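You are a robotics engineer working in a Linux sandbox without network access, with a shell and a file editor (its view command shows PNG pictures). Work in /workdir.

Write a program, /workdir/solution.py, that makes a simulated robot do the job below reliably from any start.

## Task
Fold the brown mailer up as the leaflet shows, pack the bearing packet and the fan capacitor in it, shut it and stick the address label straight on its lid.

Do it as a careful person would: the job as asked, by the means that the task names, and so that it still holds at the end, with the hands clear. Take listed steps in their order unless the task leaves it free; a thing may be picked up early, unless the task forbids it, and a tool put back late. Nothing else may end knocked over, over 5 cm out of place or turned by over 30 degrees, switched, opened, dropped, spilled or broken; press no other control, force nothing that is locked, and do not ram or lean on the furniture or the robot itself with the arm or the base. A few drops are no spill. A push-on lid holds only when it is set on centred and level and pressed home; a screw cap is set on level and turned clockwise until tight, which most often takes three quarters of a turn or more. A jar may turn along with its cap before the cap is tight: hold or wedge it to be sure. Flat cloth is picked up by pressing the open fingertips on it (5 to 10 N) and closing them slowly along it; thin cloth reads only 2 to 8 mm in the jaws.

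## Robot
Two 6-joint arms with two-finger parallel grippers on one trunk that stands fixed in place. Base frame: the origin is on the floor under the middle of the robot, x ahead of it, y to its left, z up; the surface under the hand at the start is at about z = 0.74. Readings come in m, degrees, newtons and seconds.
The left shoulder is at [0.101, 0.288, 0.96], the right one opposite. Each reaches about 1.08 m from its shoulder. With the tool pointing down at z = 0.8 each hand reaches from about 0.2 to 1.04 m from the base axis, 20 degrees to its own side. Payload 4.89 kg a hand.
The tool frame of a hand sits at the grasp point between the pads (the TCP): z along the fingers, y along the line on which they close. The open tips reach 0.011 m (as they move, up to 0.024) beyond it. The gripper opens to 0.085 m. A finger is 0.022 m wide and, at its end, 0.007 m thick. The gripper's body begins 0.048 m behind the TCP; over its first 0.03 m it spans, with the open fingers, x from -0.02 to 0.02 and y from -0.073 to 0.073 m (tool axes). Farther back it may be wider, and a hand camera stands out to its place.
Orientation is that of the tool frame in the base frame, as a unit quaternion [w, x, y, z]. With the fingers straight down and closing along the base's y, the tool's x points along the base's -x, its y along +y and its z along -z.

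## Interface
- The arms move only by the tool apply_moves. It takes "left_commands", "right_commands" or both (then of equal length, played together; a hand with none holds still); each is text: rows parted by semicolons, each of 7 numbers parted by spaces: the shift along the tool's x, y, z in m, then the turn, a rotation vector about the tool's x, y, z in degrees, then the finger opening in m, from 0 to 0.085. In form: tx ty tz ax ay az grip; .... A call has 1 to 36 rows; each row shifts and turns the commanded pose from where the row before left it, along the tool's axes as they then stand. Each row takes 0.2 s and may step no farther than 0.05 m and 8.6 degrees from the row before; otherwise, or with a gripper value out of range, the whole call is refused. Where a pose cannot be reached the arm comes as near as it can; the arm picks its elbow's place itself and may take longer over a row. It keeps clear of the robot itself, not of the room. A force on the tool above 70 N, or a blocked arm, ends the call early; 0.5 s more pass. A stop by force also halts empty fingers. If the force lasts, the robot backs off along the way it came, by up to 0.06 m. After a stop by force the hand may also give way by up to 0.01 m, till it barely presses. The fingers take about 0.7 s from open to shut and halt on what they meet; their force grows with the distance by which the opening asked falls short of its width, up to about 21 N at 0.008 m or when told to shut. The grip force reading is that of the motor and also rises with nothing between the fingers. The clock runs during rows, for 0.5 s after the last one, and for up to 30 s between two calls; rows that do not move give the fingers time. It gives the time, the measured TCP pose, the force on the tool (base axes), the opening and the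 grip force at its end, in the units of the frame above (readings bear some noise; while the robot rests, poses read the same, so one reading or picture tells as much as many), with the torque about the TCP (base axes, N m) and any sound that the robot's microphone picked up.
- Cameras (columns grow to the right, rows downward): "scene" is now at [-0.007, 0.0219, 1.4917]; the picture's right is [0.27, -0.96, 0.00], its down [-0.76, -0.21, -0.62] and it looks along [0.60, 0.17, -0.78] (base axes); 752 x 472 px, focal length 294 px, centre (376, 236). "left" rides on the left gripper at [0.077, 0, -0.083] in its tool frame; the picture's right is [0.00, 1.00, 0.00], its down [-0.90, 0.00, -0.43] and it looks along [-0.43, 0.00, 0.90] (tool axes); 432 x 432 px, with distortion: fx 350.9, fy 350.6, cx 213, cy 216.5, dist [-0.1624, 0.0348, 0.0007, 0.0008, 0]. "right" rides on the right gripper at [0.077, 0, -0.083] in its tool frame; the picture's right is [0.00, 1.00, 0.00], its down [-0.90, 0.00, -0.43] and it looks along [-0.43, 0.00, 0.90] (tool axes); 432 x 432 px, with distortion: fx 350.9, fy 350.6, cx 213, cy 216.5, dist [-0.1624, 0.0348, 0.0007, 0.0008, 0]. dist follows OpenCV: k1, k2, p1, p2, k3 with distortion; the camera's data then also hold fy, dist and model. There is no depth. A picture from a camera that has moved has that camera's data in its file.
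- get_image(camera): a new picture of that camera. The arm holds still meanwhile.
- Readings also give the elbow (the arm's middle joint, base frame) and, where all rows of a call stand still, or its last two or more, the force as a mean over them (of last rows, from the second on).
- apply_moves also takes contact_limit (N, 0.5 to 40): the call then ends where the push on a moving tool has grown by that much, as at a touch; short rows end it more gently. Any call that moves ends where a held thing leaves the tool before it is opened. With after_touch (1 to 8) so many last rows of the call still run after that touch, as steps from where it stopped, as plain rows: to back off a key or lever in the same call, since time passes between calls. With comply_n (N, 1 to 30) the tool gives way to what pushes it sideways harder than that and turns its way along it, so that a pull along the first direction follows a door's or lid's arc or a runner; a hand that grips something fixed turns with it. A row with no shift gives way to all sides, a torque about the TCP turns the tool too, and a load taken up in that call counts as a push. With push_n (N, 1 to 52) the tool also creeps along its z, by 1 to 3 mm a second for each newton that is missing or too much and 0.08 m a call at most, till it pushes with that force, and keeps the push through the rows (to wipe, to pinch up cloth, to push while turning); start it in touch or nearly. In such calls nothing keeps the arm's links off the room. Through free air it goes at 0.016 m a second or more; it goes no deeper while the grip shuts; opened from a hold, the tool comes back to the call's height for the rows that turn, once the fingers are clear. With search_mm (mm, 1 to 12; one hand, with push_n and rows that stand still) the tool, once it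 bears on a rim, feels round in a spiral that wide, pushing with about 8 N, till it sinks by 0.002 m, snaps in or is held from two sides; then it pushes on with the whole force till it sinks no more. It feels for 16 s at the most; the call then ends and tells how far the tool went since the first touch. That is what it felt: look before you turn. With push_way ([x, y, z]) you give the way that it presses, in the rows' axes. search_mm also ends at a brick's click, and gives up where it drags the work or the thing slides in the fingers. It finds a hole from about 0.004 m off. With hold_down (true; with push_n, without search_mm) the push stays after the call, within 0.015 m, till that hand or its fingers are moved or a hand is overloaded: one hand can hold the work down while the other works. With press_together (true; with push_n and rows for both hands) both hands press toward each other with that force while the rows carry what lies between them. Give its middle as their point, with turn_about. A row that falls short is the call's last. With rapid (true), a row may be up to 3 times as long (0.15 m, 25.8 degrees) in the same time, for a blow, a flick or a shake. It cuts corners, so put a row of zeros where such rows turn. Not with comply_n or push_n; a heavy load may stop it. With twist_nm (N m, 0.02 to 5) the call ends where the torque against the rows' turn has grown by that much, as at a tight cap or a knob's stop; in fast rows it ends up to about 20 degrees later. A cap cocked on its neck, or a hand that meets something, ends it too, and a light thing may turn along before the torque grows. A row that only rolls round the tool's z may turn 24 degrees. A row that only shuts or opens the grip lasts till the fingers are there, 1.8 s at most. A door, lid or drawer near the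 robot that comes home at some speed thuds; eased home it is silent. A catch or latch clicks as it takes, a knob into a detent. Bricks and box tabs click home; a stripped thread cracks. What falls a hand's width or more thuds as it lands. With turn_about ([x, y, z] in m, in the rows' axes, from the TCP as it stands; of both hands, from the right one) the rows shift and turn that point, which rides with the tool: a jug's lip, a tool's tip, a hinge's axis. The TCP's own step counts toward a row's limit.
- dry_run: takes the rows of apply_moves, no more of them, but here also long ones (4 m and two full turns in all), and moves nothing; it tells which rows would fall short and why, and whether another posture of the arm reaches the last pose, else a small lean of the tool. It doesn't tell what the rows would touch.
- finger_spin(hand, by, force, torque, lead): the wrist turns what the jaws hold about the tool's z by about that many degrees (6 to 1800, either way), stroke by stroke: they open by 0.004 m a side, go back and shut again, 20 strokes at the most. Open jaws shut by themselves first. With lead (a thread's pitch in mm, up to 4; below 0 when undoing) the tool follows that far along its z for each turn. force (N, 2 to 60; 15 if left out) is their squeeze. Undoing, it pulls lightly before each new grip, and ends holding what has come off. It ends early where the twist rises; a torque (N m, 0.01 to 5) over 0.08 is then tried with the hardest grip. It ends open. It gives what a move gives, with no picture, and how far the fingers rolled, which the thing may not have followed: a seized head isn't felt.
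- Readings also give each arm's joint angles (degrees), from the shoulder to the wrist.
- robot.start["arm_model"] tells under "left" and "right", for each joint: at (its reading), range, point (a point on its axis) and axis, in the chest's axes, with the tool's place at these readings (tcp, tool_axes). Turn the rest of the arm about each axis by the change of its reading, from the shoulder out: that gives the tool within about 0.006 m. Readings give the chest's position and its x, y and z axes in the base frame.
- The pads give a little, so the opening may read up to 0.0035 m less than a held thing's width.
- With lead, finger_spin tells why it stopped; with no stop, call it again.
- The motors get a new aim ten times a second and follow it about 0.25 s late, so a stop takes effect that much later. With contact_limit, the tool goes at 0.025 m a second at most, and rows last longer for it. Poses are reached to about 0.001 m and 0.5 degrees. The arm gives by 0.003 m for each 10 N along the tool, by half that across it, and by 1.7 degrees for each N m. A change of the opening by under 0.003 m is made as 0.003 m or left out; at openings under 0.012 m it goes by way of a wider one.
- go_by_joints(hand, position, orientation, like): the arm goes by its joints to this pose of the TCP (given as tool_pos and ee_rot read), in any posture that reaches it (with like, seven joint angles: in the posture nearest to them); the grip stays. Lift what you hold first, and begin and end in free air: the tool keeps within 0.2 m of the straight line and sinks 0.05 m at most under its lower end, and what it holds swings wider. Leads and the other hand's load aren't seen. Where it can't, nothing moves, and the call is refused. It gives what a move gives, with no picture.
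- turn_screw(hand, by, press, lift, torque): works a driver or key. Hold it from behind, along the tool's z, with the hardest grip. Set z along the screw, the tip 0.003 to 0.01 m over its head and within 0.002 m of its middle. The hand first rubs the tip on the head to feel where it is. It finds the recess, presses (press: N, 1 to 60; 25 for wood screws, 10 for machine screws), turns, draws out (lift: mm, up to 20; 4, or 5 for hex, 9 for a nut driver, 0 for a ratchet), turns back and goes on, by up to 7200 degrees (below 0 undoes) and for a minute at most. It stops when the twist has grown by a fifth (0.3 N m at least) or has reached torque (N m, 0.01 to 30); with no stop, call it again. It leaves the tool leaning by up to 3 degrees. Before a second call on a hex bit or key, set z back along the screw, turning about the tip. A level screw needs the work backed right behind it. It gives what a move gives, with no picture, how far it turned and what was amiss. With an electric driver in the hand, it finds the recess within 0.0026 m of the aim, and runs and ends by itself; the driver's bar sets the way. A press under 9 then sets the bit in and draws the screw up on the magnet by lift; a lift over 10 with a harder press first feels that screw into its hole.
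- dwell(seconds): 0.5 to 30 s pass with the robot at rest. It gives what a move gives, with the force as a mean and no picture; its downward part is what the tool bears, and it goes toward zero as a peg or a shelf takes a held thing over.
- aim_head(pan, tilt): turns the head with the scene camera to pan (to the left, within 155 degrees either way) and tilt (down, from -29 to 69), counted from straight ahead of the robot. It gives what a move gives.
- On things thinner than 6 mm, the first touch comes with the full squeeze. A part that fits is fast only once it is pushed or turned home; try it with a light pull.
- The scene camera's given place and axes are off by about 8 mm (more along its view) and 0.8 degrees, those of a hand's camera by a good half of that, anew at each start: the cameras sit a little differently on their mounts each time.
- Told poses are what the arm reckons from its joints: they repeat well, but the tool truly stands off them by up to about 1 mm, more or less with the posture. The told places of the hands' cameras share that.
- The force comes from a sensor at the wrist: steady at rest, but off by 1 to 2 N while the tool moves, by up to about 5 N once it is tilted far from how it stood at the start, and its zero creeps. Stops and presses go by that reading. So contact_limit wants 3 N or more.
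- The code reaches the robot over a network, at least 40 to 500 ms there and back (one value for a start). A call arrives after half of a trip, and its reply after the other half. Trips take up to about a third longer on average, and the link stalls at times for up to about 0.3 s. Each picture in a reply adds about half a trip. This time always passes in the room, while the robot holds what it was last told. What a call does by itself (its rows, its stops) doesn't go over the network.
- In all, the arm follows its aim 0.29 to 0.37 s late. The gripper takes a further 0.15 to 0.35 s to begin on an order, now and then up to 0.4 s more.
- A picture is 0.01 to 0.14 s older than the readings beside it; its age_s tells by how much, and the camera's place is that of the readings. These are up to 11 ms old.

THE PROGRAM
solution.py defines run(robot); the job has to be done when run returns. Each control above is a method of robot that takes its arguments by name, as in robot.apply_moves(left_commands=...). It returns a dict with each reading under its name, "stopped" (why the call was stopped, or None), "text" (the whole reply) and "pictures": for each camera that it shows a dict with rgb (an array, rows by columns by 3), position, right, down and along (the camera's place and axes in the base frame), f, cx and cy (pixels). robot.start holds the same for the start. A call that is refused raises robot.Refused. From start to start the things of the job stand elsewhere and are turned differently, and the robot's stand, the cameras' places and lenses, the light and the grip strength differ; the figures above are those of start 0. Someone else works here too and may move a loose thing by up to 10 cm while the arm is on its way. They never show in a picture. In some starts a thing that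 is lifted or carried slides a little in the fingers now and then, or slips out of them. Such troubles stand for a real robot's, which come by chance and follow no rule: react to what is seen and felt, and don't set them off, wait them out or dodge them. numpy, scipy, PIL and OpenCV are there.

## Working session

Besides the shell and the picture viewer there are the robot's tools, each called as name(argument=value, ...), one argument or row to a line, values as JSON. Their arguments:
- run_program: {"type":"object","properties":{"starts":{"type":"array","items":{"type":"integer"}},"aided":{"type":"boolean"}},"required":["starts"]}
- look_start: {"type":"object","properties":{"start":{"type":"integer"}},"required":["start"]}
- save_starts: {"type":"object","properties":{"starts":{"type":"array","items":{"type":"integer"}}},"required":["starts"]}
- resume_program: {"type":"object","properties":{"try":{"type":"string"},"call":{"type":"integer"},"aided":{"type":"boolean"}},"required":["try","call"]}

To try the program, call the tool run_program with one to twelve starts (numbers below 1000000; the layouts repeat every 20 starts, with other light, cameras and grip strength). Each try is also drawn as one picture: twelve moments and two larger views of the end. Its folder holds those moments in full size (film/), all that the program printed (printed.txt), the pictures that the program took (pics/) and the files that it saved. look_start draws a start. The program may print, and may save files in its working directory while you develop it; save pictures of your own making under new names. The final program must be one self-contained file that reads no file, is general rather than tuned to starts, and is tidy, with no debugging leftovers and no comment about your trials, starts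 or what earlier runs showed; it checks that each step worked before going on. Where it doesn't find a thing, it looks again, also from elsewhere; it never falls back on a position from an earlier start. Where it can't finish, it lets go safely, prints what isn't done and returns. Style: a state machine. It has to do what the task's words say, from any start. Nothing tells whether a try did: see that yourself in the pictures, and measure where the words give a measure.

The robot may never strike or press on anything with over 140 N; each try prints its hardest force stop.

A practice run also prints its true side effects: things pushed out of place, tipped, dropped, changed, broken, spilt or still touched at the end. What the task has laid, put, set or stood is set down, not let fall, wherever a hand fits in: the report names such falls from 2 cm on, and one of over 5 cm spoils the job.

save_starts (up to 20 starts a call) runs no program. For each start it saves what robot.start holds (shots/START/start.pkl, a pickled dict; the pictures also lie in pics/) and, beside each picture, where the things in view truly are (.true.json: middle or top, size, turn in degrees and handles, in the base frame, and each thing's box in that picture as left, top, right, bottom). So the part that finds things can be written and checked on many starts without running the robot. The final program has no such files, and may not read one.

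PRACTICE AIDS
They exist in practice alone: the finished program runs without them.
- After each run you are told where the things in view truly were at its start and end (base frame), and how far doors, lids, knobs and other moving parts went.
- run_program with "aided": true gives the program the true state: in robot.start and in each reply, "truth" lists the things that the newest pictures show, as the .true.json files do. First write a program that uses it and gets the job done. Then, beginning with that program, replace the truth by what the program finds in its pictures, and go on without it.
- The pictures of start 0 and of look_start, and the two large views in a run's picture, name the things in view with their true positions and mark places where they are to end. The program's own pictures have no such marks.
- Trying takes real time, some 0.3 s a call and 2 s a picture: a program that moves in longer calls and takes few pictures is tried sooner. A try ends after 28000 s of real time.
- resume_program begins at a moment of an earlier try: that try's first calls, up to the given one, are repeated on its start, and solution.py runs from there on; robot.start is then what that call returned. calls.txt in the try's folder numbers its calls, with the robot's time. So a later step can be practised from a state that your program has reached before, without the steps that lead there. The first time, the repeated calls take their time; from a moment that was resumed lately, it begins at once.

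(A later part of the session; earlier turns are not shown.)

```bash
cd /workdir; cat dev/src/a_geometry.py dev/src/b_vision.py
```

```text
"""Folds a flat mailer, packs two goods in it, shuts it and sticks a label on its lid.

Lengths are in mm, angles in degrees and forces in N. A thing's own axes are u, v and z,
with z counted up from the table. On the mailer u runs from the middle of the bottom
toward the lid and v to the left.
"""
import itertools
import re
from collections import Counter, namedtuple
from functools import cached_property

import cv2
import numpy as np
from scipy.sparse import coo_matrix
from scipy.sparse.csgraph import dijkstra
from scipy.spatial.transform import Rotation

LEFT, RIGHT = 1, -1
SIDES = (LEFT, RIGHT)
HAND = {LEFT: "left", RIGHT: "right"}
TABLE = 740.0
ALONG, ACROSS, UP = np.eye(3)


class Trouble(Exception):
    """A step did not go as it should."""


# ---------------------------------------------------------------- geometry

def vec(*values):
    return np.array(values, float)


def cos(angle):
    return np.cos(np.radians(angle))


def sin(angle):
    return np.sin(np.radians(angle))


def wrap(angle, period=360):
    return (angle + period / 2) % period - period / 2


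def rotation(vector):
    """The matrix of a rotation vector."""
    return cv2.Rodrigues(np.radians(np.asarray(vector, float)))[0]


def rotation_vector(matrix):
    return Rotation.from_matrix(matrix).as_rotvec(degrees=True)


class Frame:
    """Upright axes that stand on the table."""

    def __init__(self, x=0.0, y=0.0, yaw=0.0):
        self.origin = vec(x, y, TABLE)
        self.yaw = yaw
        self.axes = rotation(UP * yaw)

    @classmethod
    def of(cls, state):
        return cls(state["x"], state["y"], state["yaw"])

    def point(self, local):
        return self.origin + np.asarray(local, float) @ self.axes.T

    def local(self, point):
        return (point - self.origin) @ self.axes

    def state(self, u=0.0, v=0.0, yaw=0.0):
        """The place in the base frame of a thing that lies at u, v and is turned by yaw in this frame."""
        x, y, _ = self.point((u, v, 0))
        return {"x": x, "y": y, "yaw": wrap(self.yaw + yaw)}

    def place_of(self, state):
        """The inverse of `state`."""
        return vec(*self.local(Frame.of(state).origin)[:2], wrap(state["yaw"] - self.yaw))


# ---------------------------------------------------------------- the things

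Panel = namedtuple("Panel", "outline parent hinge axis", defaults=(None, None, None))


def symmetric(points):
    return points + [(u, -v) for u, v in reversed(points)]


def rectangle(length, width):
    return symmetric([(-length / 2, width / 2), (length / 2, width / 2)])


CARD = 3.0
HALF_DEPTH, HALF_WIDTH = 61.6, 98.2
WALL, LID, TUCK = 63.0, 119.7, 55.7
EAR_HINGE, EAR_END, WING_HINGE = 95.0, 151.0, 87.0
LID_HINGE = vec(63.0, 0, 64.6)
BOX_TOP = 66.0


def mailer_panels():
    """The blank's panels as they lie flat; those that come in pairs are named with their side."""
    panels = {
        "bottom": Panel(rectangle(2 * HALF_DEPTH, 2 * HALF_WIDTH)),
        "front": Panel(symmetric([(-122, 96), (-HALF_DEPTH, 96)]), "bottom", -HALF_DEPTH * ALONG, ACROSS),
        "back": Panel(symmetric([(HALF_DEPTH, 96), (124.6, 96)]), "bottom", HALF_DEPTH * ALONG, -ACROSS),
        "lid": Panel(symmetric([(124.6, WING_HINGE), (244.3, WING_HINGE)]), "back", 124.6 * ALONG, -ACROSS),
        "tuck": Panel(symmetric([(244.3, 81), (282, 81), (295, 76), (300, 63)]), "lid", 244.3 * ALONG, -ACROSS),
    }
    ear = [(63, EAR_HINGE), (63, EAR_END), (105, EAR_END), (118, 127), (120.3, EAR_HINGE)]
    wing = [(128, WING_HINGE), (130.5, 97), (139, 111), (157, 126.5), (179, 139.5), (218, 139.5), (237, WING_HINGE)]
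    for side in SIDES:
        for name, parent, outline in (
            ("front ear", "front", [(-u, v) for u, v in ear]),
            ("back ear", "back", ear[:2] + [(u + 1.5, v) for u, v in ear[2:]]),
            ("wing", "lid", wing),
            ("outer", "bottom", [(-HALF_DEPTH, HALF_WIDTH), (-HALF_DEPTH, 161.3),
                                 (HALF_DEPTH, 161.3), (HALF_DEPTH, HALF_WIDTH)]),
            ("top", ("outer", side), [(-58, 161.3), (-58, 168), (58, 168), (58, 161.3)]),
            ("inner", ("top", side), [(-57.5, 168), (-54.4, 227.5), (54.4, 227.5), (57.5, 168)]),
        ):
            panels[name, side] = Panel([(u, side * v) for u, v in outline], parent,
                                       side * outline[0][1] * ACROSS, side * ALONG)
    return panels


class Shape:
    """Convex panels of one colour and thickness, joined by hinges.

    A state of it is a dict of x, y, yaw and, where they are not zero, its height z, its
    pitch and the angles of its hinges. Of each panel, the first `sides` edges are looked for.
    """

    def __init__(self, colour, thickness, spacing, panels, sides=None):
        self.colour, self.thickness, self.panels = colour, thickness, panels
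        self.corners = [np.array([(u, v, z * thickness / 2) for u, v in panel.outline for z in (-1, 1)])
                        for panel in panels.values()]
        owners, points, headings = [], [], []
        for index, panel in enumerate(panels.values()):
            corners = np.array([(u, v, 0.0) for u, v in panel.outline])
            for start, end in zip(corners[:sides], np.roll(corners, -1, axis=0)):
                length = np.linalg.norm(end - start)
                count = max(1, round(length / spacing))
                for share in (np.arange(count) + 0.5) / count:
                    owners.append(index)
                    points.append(start + share * (end - start))
                    headings.append((end - start) / length)
        self.owners, self.points, self.headings = np.array(owners), np.array(points), np.array(headings)

    def places(self, state):
        """The rotations and shifts of all panels."""
        places = {}
        for name, panel in self.panels.items():
            if panel.parent is None:
                axes = rotation(UP * state["yaw"]) @ rotation(ACROSS * state.get("pitch", 0))
                places[name] = axes, vec(state["x"], state["y"], TABLE + state.get("z", 0) + self.thickness / 2)
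            else:
                axes, shift = places[panel.parent]
                fold = rotation(panel.axis * state.get(name, 0))
                places[name] = axes @ fold, shift + axes @ (panel.hinge - fold @ panel.hinge)
        return tuple(np.array(part) for part in zip(*places.values()))

    def place(self, state, owners, points):
        axes, shifts = self.places(state)
        return np.einsum("nij,nj->ni", axes[owners], points) + shifts[owners]


MAILER = Shape("card", CARD, 7, mailer_panels())
LABEL = Shape("white", 0.2, 4, {"label": Panel(rectangle(90, 60))})
TABLE_EDGE = Shape("table", 0.0, 8, {"top": Panel([(0, -450), (0, 450), (200, 450), (200, -450)])}, sides=1)

# A good is gripped across its length, which lies along its u. Its footprint takes in the
# capacitor's terminals on either side. `berth` is its place in the box, and `lean` how far
# the wrist tips toward the lid (or away from it) to reach that place.
Good = namedtuple("Good", "shape length footprint period berth lean")
GOODS = {
    "bearing packet": Good(Shape("red", 18, 4, {"body": Panel(rectangle(52, 52))}),
                           52, rectangle(52, 52), 90, (29, 22), -18),
    "fan capacitor": Good(Shape("black", 19, 4, {"body": Panel(rectangle(55, 32))}),
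                          55, rectangle(55, 50), 180, (-26, -22), 0),
}


# ---------------------------------------------------------------- vision

Colour = namedtuple("Colour", "contrast inside outside")
Outline = namedtuple("Outline", "owners points pixels normals")


class View:
    """One picture, freed of its distortion.

    `mount` holds the camera's shift and turn off its told place, and last the pixels by
    which its blur widens the card.
    """

    def __init__(self, picture, mount):
        self.mount = mount
        self.origin = 1000 * np.array(picture["position"], float)
        self.axes = np.array([picture["right"], picture["down"], picture["along"]], float)
        self.focal = vec(picture["f"], picture.get("fy", picture["f"]))
        self.centre = vec(picture["cx"], picture["cy"])
        self.rgb = np.asarray(picture["rgb"], np.float32)
        if "dist" in picture:
            self.undistort(np.array(picture["dist"], float))
        self.size = np.array(self.rgb.shape[1::-1])

    def undistort(self, coefficients, border=30):
        def matrix():
            return np.array([[self.focal[0], 0, self.centre[0]], [0, self.focal[1], self.centre[1]], [0, 0, 1]])

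        before = matrix()
        self.centre = self.centre + border
        size = tuple(length + 2 * border for length in self.rgb.shape[1::-1])
        maps = cv2.initUndistortRectifyMap(before, coefficients, None, matrix(), size, cv2.CV_32FC1)
        self.rgb = cv2.remap(self.rgb, *maps, cv2.INTER_LINEAR)

    def project(self, points):
        seen = ((points - self.origin) @ self.axes.T - self.mount[:3]) @ rotation(self.mount[3:6])
        return self.centre + self.focal * seen[..., :2] / np.maximum(seen[..., 2:], 1)

    @staticmethod
    def sample(image, pixels):
        pixels = np.clip(pixels, -1e4, 1e4).astype(np.float32)
        return cv2.remap(image.astype(np.float32, copy=False), pixels[..., 0], pixels[..., 1], cv2.INTER_LINEAR)

    @cached_property
    def colours(self):
        """For each colour: a picture that steps down at a thing's edge, and what counts as in and out."""
        smooth = cv2.GaussianBlur(self.rgb, (0, 0), 0.8)
        red, green, blue = np.moveaxis(smooth + 8, -1, 0)
        warmth, blueness, redness = np.log(red / blue), np.log(blue / green), np.log(red / green)
        bluish = (warmth < -0.25) & (blueness > 0.07)
        if bluish.sum() < 500:
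            bluish = warmth <= np.percentile(warmth, 2)
        table_warmth, table_blueness, level = (np.median(part[bluish]) for part in (warmth, blueness, blue))
        warmth = warmth - (table_warmth + 0.6) / 2
        brightness = np.maximum(red, blue) / level
        whiteness = np.minimum(red, blue) / level
        cool = (warmth < -0.12) & (brightness > 0.2)
        table = (warmth < -0.25) & (blueness > table_blueness - 0.14) & (brightness > 0.25)
        card = (warmth > 0.17) & (redness < 0.45) & (brightness > 0.25)
        white = (whiteness > 0.75) & (np.abs(warmth) < 0.3)
        warm = (red - np.exp(table_warmth) * blue) / level
        tint = (blue - green) / (level * (1 - np.exp(-table_blueness)))
        return {
            "table": Colour(tint / 2, table & (tint > 0.55), ~card & (tint < 0.55)),
            "ground": Colour(tint / 2, table & (np.log(red / blue) < table_warmth + 0.25), ~table),
            "card": Colour(warm, card, cool),
            "red": Colour(warm, (redness > 0.6) & (warmth > 0.5), table | card),
            "black": Colour(-brightness, (brightness < 0.55) & (np.abs(warmth + 0.1) < 0.3), table | card),
            "white": Colour(whiteness, white, ~white & (cool | (brightness < 0.5)) & ~card),
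            "white on card": Colour(whiteness, white & ~card, card),
        }

    def silhouette(self, shape, state):
        mask = np.zeros(self.rgb.shape[:2], np.uint8)
        for corners, axes, shift in zip(shape.corners, *shape.places(state)):
            pixels = np.clip(self.project(corners @ axes.T + shift), -1e4, 1e4)
            cv2.fillConvexPoly(mask, cv2.convexHull(np.round(16 * pixels).astype(np.int32)), 1, shift=4)
        return mask

    def outline(self, shape, state, margin=2.5):
        """The points of the shape that lie on its outline in this picture, with their outward normals."""
        mask = self.silhouette(shape, state)

        def pixels_of(points):
            return self.project(shape.place(state, shape.owners, points))

        middle = pixels_of(shape.points)
        heading = pixels_of(shape.points + shape.headings) - middle
        normals = heading[:, ::-1] * (1, -1) / (np.linalg.norm(heading, axis=1, keepdims=True) + 1e-9)
        half = UP * shape.thickness / 2
        upward = np.where(np.sum((pixels_of(shape.points + half) - middle) * normals, axis=1) > 0, 1, -1)
        parts = []
        for sign in (1, -1):
            points = shape.points + sign * upward[:, None] * half
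            pixels = pixels_of(points)
            across = pixels[:, None] + vec(-1, margin, 2 * margin)[:, None] * sign * normals[:, None]
            covered = self.sample(mask, across)
            keep = (covered[:, 0] > 0.5) & (covered[:, 1:].max(axis=1) < 0.5)
            keep &= np.all((pixels > 6) & (pixels < self.size - 6), axis=1)
            keep &= self.sample(self.rgb[..., 2], across).min(axis=1) > 0
            parts.append((shape.owners[keep], points[keep], pixels[keep], sign * normals[keep]))
        return Outline(*(np.concatenate(column) for column in zip(*parts)))

    def edges(self, colour, pixels, normals, reach):
        """How far out along each normal the colour ends; nan where it does not."""
        if not len(pixels):
            return np.zeros(0)
        offsets = np.arange(-reach - 2.5, reach + 2.6, 0.5)
        across = pixels[:, None] + offsets[:, None] * normals[:, None]
        contrast, inside, outside = (self.sample(image, across) for image in self.colours[colour])
        step = contrast[:, 3:-7] - contrast[:, 7:-3]
        offsets = offsets[5:-5]
        before, peak, after = step[:, :-2], step[:, 1:-1], step[:, 2:]
        valid = (inside[:, 1:-11] > 0.4) & (outside[:, 11:-1] > 0.4)
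        valid &= (peak >= before) & (peak > after) & (peak > 0.05)
        score = valid * peak / (1 + (2 * offsets[1:-1] / reach) ** 2)
        best = np.arange(len(score)), score.argmax(axis=1)
        bend = np.minimum(before[best] - 2 * peak[best] + after[best], -1e-6)
        found = offsets[1:-1][best[1]] + 0.25 * (before[best] - after[best]) / bend
        return np.where(valid[best], found, np.nan)


def search(shape, views, state, shifts, turns, blur):
    """The best match of the shape's outline among the given shifts and turns of a state."""
    frame = Frame.of(state)
    scores = np.zeros((len(turns), len(shifts)))
    moves = np.column_stack([shifts, np.zeros(len(shifts))])[:, None]
    for view in views:
        outline = view.outline(shape, state)
        if not len(outline.pixels):
            continue
        pick = slice(None, None, len(outline.pixels) // 100 + 1)
        points = shape.place(state, outline.owners[pick], outline.points[pick])
        outward = outline.normals[pick] @ view.axes[:2]
        rays = points - view.origin
        if shape.thickness < blur and np.ptp(points[:, 2]) < blur:
            outward = outward - rays * outward[:, 2:] / rays[:, 2:]
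        outward *= blur / np.linalg.norm(outward, axis=1, keepdims=True)
        _, inside, outside = view.colours[shape.colour]
        for index, turn in enumerate(turns):
            inner, outer = (
                view.project((points + sign * outward - frame.origin) @ rotation(UP * turn).T + frame.origin + moves)
                for sign in (-1, 1))
            scores[index] += np.mean(view.sample(inside, inner) * view.sample(outside, outer), axis=1)
    turn, shift = np.unravel_index(scores.argmax(), scores.shape)
    return {**state, "x": state["x"] + shifts[shift][0], "y": state["y"] + shifts[shift][1],
            "yaw": wrap(state["yaw"] + turns[turn])}


def spot(shape, views, table):
    """The state of the patch on the table that is most like a small shape, or None if there is none."""
    cell = 4.0
    u, v = np.meshgrid(np.arange(-40, 620, cell), np.arange(-800, 800, cell), indexing="ij")
    points = table.point(np.stack([u, v, np.full_like(u, shape.thickness / 2)], axis=-1))
    corner = np.abs(shape.corners[0][0, :2])
    radii = cell * np.hypot(*np.mgrid[-25:26, -25:26])
    core = radii <= corner.min()
    ring = np.abs(radii - np.linalg.norm(corner) - 16) < 7
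    scores = []
    for view in views:
        inside, outside = (cv2.filter2D(view.sample(image, view.project(points)), -1, kernel / kernel.sum())
                           for image, kernel in zip(view.colours[shape.colour][1:], (core, ring)))
        scores.append(inside * outside ** 4 * (u > 0))
    scores = np.array(scores)
    if scores.max() < 0.12:
        return None
    best = np.unravel_index(scores.argmax(), scores.shape)
    state = table.state(u[best[1:]], v[best[1:]])
    return search(shape, [views[best[0]]], state, grid(12, 12, 3), np.arange(0, 180, 10), 5)


def grid(half_x, half_y, step):
    return np.array(list(itertools.product(np.arange(-half_x, half_x + 1, step),
                                           np.arange(-half_y, half_y + 1, step))), float)


def fit(shape, views, state, spreads, reaches=(10, 6, 4, 3, 3), mounts=()):
    """Lays the shape's outline on the edges in the views, and returns the state that does so.

    `spreads` tells which values of the state are free and how far they may be off.
    `mounts` lists cameras' mounts, each with such spreads; they are corrected in place.
    """
    state = dict(state)
    slots = [(state, name, spread) for name, spread in spreads.items()]
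    slots += [(mount, index, spread) for mount, errors in mounts for index, spread in enumerate(errors)]
    for name in spreads:
        state.setdefault(name, 0.0)
    prior = np.array([holder[key] for holder, key, _ in slots], float)
    scale = np.array([spread for _, _, spread in slots], float)
    for reach in reaches:
        matches = []
        for view in views:
            outline = view.outline(shape, state)
            found = view.edges(shape.colour, outline.pixels, outline.normals, reach)
            keep = ~np.isnan(found)
            matches.append((view, Outline(*(column[keep] for column in outline)), found[keep]))

        def misses():
            return np.concatenate([
                np.sum((view.project(shape.place(state, outline.owners, outline.points)) - outline.pixels)
                       * outline.normals, axis=1) + view.mount[6] * (shape is MAILER) - found
                for view, outline, found in matches])

        miss = misses()
        slopes = np.zeros((len(miss), len(slots)))
        for column, (holder, key, _) in enumerate(slots):
            holder[key] += 0.01
            slopes[:, column] = (misses() - miss) / 0.01
            holder[key] -= 0.01
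        strayed = np.array([holder[key] for holder, key, _ in slots]) - prior
        change = np.zeros(len(slots))
        for width in (reach / 2, reach / 3, reach / 4, reach / 4):
            weighted = slopes.T / (1 + ((miss + slopes @ change) / width) ** 2) ** 2 / 4
            change = -np.linalg.solve(weighted @ slopes + np.diag(scale ** -2), weighted @ miss + strayed / scale ** 2)
        for (holder, key, _), amount in zip(slots, change):
            holder[key] += amount
    return state


def agreement(shape, views, state, tolerance=1.5):
    """The share of the shape's outline that lies on edges in the views."""
    hits = []
    for view in views:
        outline = view.outline(shape, state)
        hits.extend(np.abs(view.edges(shape.colour, outline.pixels, outline.normals, 3)) < tolerance)
    return sum(hits) / max(len(hits), 20)
```

```bash
cd /workdir; sed -n 312,495p dev/src/e_job.py
```

```text
        self.look_closely(side, name)
        self.pick(side, name)
        self.put_on_table(side, name, Frame.of(self.table.state(*place)))

    def nearest_hand(self, state):
        return LEFT if state["y"] > self.mailer["y"] - 100 else RIGHT

    # ------------------------------------------------------------ states: folding the tray

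    def hold(self, side, u, v, axes, force=30, start=110):
        """Pins the card to the table with a fingertip."""
        touch = vec(u, v, CARD - 1 + tip_radius(axes, UP))
        self.arms.travel({side: [tip(self.frame, vec(u, v, start), axes), tip(self.frame, touch + 12 * UP, axes)]})
        self.arms.travel({side: [tip(self.frame, touch, axes, rows=4)]})
        self.arms.bear_down(side, force)

    def fold_back_wall(self):
        """Tips the blank over the edge to get a finger under the lid, then overbends the back wall."""
        arms, frame, edge = self.arms, self.frame, -self.depth
        tipping, pressing = lean(-12, 0, 90), lean(10, 10, -110)

        def seesaw(angle):
            normal = vec(-sin(angle), 0, cos(angle))
            place = vec(edge - 80 * cos(angle), -40, -80 * sin(angle))
            return tip(frame, place + normal * (CARD + tip_radius(tipping, normal)), tipping)

        def behind(angle, out):
            """A point `out` from the bottom along the back wall and the sagging lid, and the normal there."""
            sag = angle + max(out - WALL, 0) / 12
            place = vec(HALF_DEPTH, 0, CARD / 2) + min(out, WALL) * vec(cos(angle), 0, sin(angle))
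            return place + max(out - WALL, 0) * vec(cos(sag), 0, sin(sag)), vec(sin(sag), 0, -cos(sag))

        def under_wing(angle):
            place, normal = behind(angle, 135)
            gap = np.interp(angle, (20, 40, 60, 80), (22, 18, 14, 11))
            return tip(frame, place + 108 * ACROSS + gap * normal, lean(0, 65, 90 - angle))

        def on_back(angle, out, v, axes):
            place, normal = behind(angle, out)
            return tip(frame, place + v * ACROSS + normal * (CARD / 2 + tip_radius(axes, normal)), axes)

        scooping = lean(0, 65, 70)
        self.go_over({RIGHT: tip(frame, vec(edge - 80, -40, 60), tipping), LEFT: tip(frame, vec(185, 200, 120), scooping)})
        arms.travel({RIGHT: [seesaw(-8)], LEFT: [tip(frame, vec(185, 180, 30), scooping)]})
        arms.travel({RIGHT: [seesaw(angle) for angle in range(-6, 21, 2)]})
        arms.travel({LEFT: [tip(frame, vec(185, 108, 30), scooping)]}, step=20)
        arms.travel({RIGHT: [*map(seesaw, range(18, -9, -2)), tip(frame, vec(edge - 80, -40, 100), tipping)]})
        self.hold(RIGHT, 10, -60, lean(-20, -20, 30))
        arms.travel({LEFT: [under_wing(angle) for angle in (*range(20, 91, 5), *range(85, 34, -5))]})
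        arms.rise([RIGHT], 90)
        self.hold(RIGHT, -5, -150, lean(0, -30, 90))
        rising = [under_wing(angle) for angle in range(40, 126, 5)]
        sliding = [on_back(125, 125, 70, lean(5, 48, -65)), on_back(125, 100, 35, lean(10, 25, -100)),
                   on_back(125, 70, 10, pressing), on_back(125, 48, 0, pressing)]
        bending = [on_back(angle, 48, 0, pressing) for angle in range(130, 161, 5)]
        arms.travel({LEFT: rising})
        arms.move({LEFT: sliding}, step=15)
        arms.move({LEFT: bending}, step=3)
        arms.wait(8)
        arms.move({LEFT: (rising[5:] + sliding + bending)[::-1]}, step=15)
        arms.travel({LEFT: [Pose(arms.point(LEFT) + frame.axes @ (0, 100, 50))]})
        arms.rise([RIGHT], 150)
        return self.check_fold({"back": 88})

    def fold_front_wall(self):
        """Lifts the front wall from below, where it juts over the edge, and overbends it."""
        arms, frame = self.arms, self.frame
        lifting, holding, v = lean(-15), lean(-10, 25), -40

        def on_wall(angle, gap=0.0):
            out, deep = (60.4, np.interp(angle, (0, 30, 90), (28, 24, 13.4))) if angle <= 105 else (47, 0)
            place = vec(-HALF_DEPTH - out * cos(angle) - CARD / 2 * sin(angle) - gap, v,
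                        CARD / 2 + out * sin(angle) - CARD / 2 * cos(angle))
            return tip(frame, place, lifting, at=(-PAD_HALF_WIDTH, 0, -deep))

        self.go_over({LEFT: tip(frame, vec(-20, 90, 170), holding), RIGHT: tip(frame, vec(-146, v - 40, 170), lifting)})
        arms.travel({RIGHT: [tip(frame, vec(-146, v, 60), lifting), tip(frame, vec(-146, v, -28), lifting)]})
        self.hold(LEFT, 15, 60, holding, 35)
        arms.travel({RIGHT: [on_wall(0, 2), on_wall(0, -0.5)]}, step=4)
        arms.move({RIGHT: [on_wall(angle) for angle in (5, 10, 20, 40)]}, step=4)
        arms.move({RIGHT: [on_wall(angle) for angle in range(45, 136, 5)]}, step=8)
        arms.move({RIGHT: [on_wall(155)]}, step=2)
        arms.wait(8)
        arms.move({RIGHT: [*map(on_wall, range(155, 69, -5)), tip(frame, vec(-100, v, 100), lifting)]})
        arms.rise([LEFT], 100)
        return self.check_fold({"front": 88})

    def fold_ears(self):
        """Sweeps the two ears of one side inward, well past their place."""
        arms, frame = self.arms, self.frame
        side = min(EARS, key=lambda ear: self.angle(ear) > 65)[1]
        holding, waiting = lean_out(-side, -12, 12), lean_out(side, 0, 20)
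        self.go_over({side: tip(frame, vec(-40, side * 210, 170), waiting),
                      -side: tip(frame, vec(-15, -side * 40, 170), holding)})
        self.hold(-side, 8, -side * 15, holding, start=130)
        for end, wall in ((-1, "front"), (1, "back")):
            self.sweep_ear(side, end, self.angle(wall))
        arms.rise([-side], 130)
        return self.check_fold({("front ear", side): 83, ("back ear", side): 83})

    def sweep_ear(self, side, end, wall):
        arms, frame = self.arms, self.frame
        upward, inward, outward = vec(end * cos(wall), 0, sin(wall)), vec(-end * sin(wall), 0, cos(wall)), side * ACROSS

        def hand(angle):
            if end < 0:
                return lean_out(side, 0, 20)
            leans = ((10, -12, -20), (45, 45, 30), (30, 0, -30))
            return lean_out(side, *(np.interp(angle, (0, 90, 160), values) for values in leans))

        def on_ear(angle, gap=0.0, height=None):
            height = height or np.interp(angle, (0, 90, 145), (22, 28, 13))
            normal = outward * sin(angle) - inward * cos(angle)
            place = vec(end * HALF_DEPTH, side * EAR_HINGE, CARD / 2) + height * upward
            place += 40 * (outward * cos(angle) + inward * sin(angle))
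            return tip(frame, place + normal * (CARD / 2 + gap + tip_radius(hand(angle), normal)), hand(angle))

        approach = [(115, 215, 110), (112, 190, 25)] if end > 0 else [(-105, 130, 110)]
        arms.travel({side: [tip(frame, vec(u, side * v, z), hand(0)) for u, v, z in approach] + [on_ear(-22, 9)]})
        arms.travel({side: [on_ear(angle) for angle in range(-20, 91, 10)]})
        arms.move({side: [on_ear(angle) for angle in (100, 110, 120, 130, 140, 145)]})
        arms.wait(4)
        arms.move({side: [on_ear(angle, height=13) for angle in range(145, 79, -10)] + [on_ear(70, 5, 13)]})
        arms.travel({side: [Pose(arms.point(side) + frame.axes @ (0, side * 70, 100))]})

    def fold_side_wall(self):
        """Raises a side flap, rolls it over the ears and presses its tabs into the bottom."""
        arms, frame = self.arms, self.frame
        side = RIGHT if LEFT in self.locked else LEFT
        lifting = lean_out(side, 0, 35)
        spot_u, spot_v, holding = (6, 40, (-8, 12, -90)) if self.locked else (2, 30, (-10, 12, -40))
        holding = lean_out(-side, *holding)

        def under_flap(angle, u=-52.0):
            outward, normal = vec(0, side * cos(angle), sin(angle)), vec(0, side * sin(angle), -cos(angle))
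            hinge = vec(u, side * HALF_WIDTH, CARD / 2)
            if angle <= 55:
                at = (0, -side * 2 * PAD, -np.interp(angle, (0, 55), (26, 22)))
                return tip(frame, hinge + 130 * outward + CARD / 2 * normal, lifting, at=at)
            return tip(frame, hinge + 110 * outward + (CARD / 2 + np.interp(angle, (55, 90), (13, 7))) * normal, lifting)

        def rolling(angle, grip=60.0):
            """The inner finger on the inner wall, which stands at this angle from flat."""
            axes = lean_out(side, 0, np.interp(angle, (90, 180, 220), (35, 15, 0)))
            top = np.clip((angle - 90) / 2, 0, 90)
            normal = vec(0, side * sin(angle), -cos(angle))
            place = vec(0, side * (HALF_WIDTH - 6.7 * sin(top) + 45 * cos(angle)), 64.6 + 6.7 * cos(top) + 45 * sin(angle))
            place += normal * (CARD / 2 + PAD / 2 * abs(normal @ axes[:, 1]))
            return tip(frame, place, axes, grip, at=(0, -side * (grip + PAD) / 2, 0))

        def astride(grip, z, tilt, rows=4):
            """The outer finger's pad on the outer wall."""
            return tip(frame, vec(0, side * 100.2, z), lean_out(side, 0, tilt), grip, (0, side * grip / 2, 0), rows)

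        self.go_over({side: tip(frame, vec(-52, side * 250, 140), lifting),
                      -side: tip(frame, vec(-15, -side * 70, 170), holding)})
        self.hold(-side, spot_u, -side * spot_v, holding, start=130)
        arms.travel({side: [tip(frame, vec(-52, side * 252, -20), lifting), under_flap(0)]}, step=20)
        arms.move({side: [*map(under_flap, range(5, 86, 5)), under_flap(85, 0)]}, step=20)
        arms.move({side: [rolling(80, grip) for grip in (12, 24, 36, 48, 60, 60, 60)]})
        arms.move({side: [rolling(angle) for angle in range(85, 181, 5)]})
        arms.move({side: [astride(60, 50, 14, 2), astride(55, 48, 12)]})
        free = arms.force(side)[2]
        arms.heard = ""
        for way in (((50, 43, 8), (44, 38, 4)), ((36, 33, 0), (28, 30, 0)), ((24, 29, 0), (24, 22, 0), (27, 16, 0)),
                    ((20, 18, 0), (14, 20, 0), (10, 21, 0)), ((10, 18, 0), (10, 14, 0)),
                    ((13, 22, 0), (9, 22, 0), (9, 17, 0)), ((13, 20, 0), (10, 20, 0), (10, 12, 0))):
            arms.move({side: [astride(*pose) for pose in way]})
            if arms.heard.count("click") >= 2:
                self.locked.add(side)
                break
            if abs(arms.force(side)[2] - free) > 30:
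                raise Trouble("the side wall jams")
        arms.move({side: [Pose(grip=30.0, rows=4)]})
        arms.rise(SIDES, 130)
        return self.check_fold({("outer", side): 90, ("top", side): 85, ("inner", side): 95})

    # ------------------------------------------------------------ states: packing

    def move_box(self):
        """Carries the open box by its side walls: first back from the edge, and once packed to its station."""
        arms = self.arms
        if len(self.packed) < len(GOODS):
            goal = self.table.state(BOX_DEPTH, self.table.place_of(self.mailer)[1])
```

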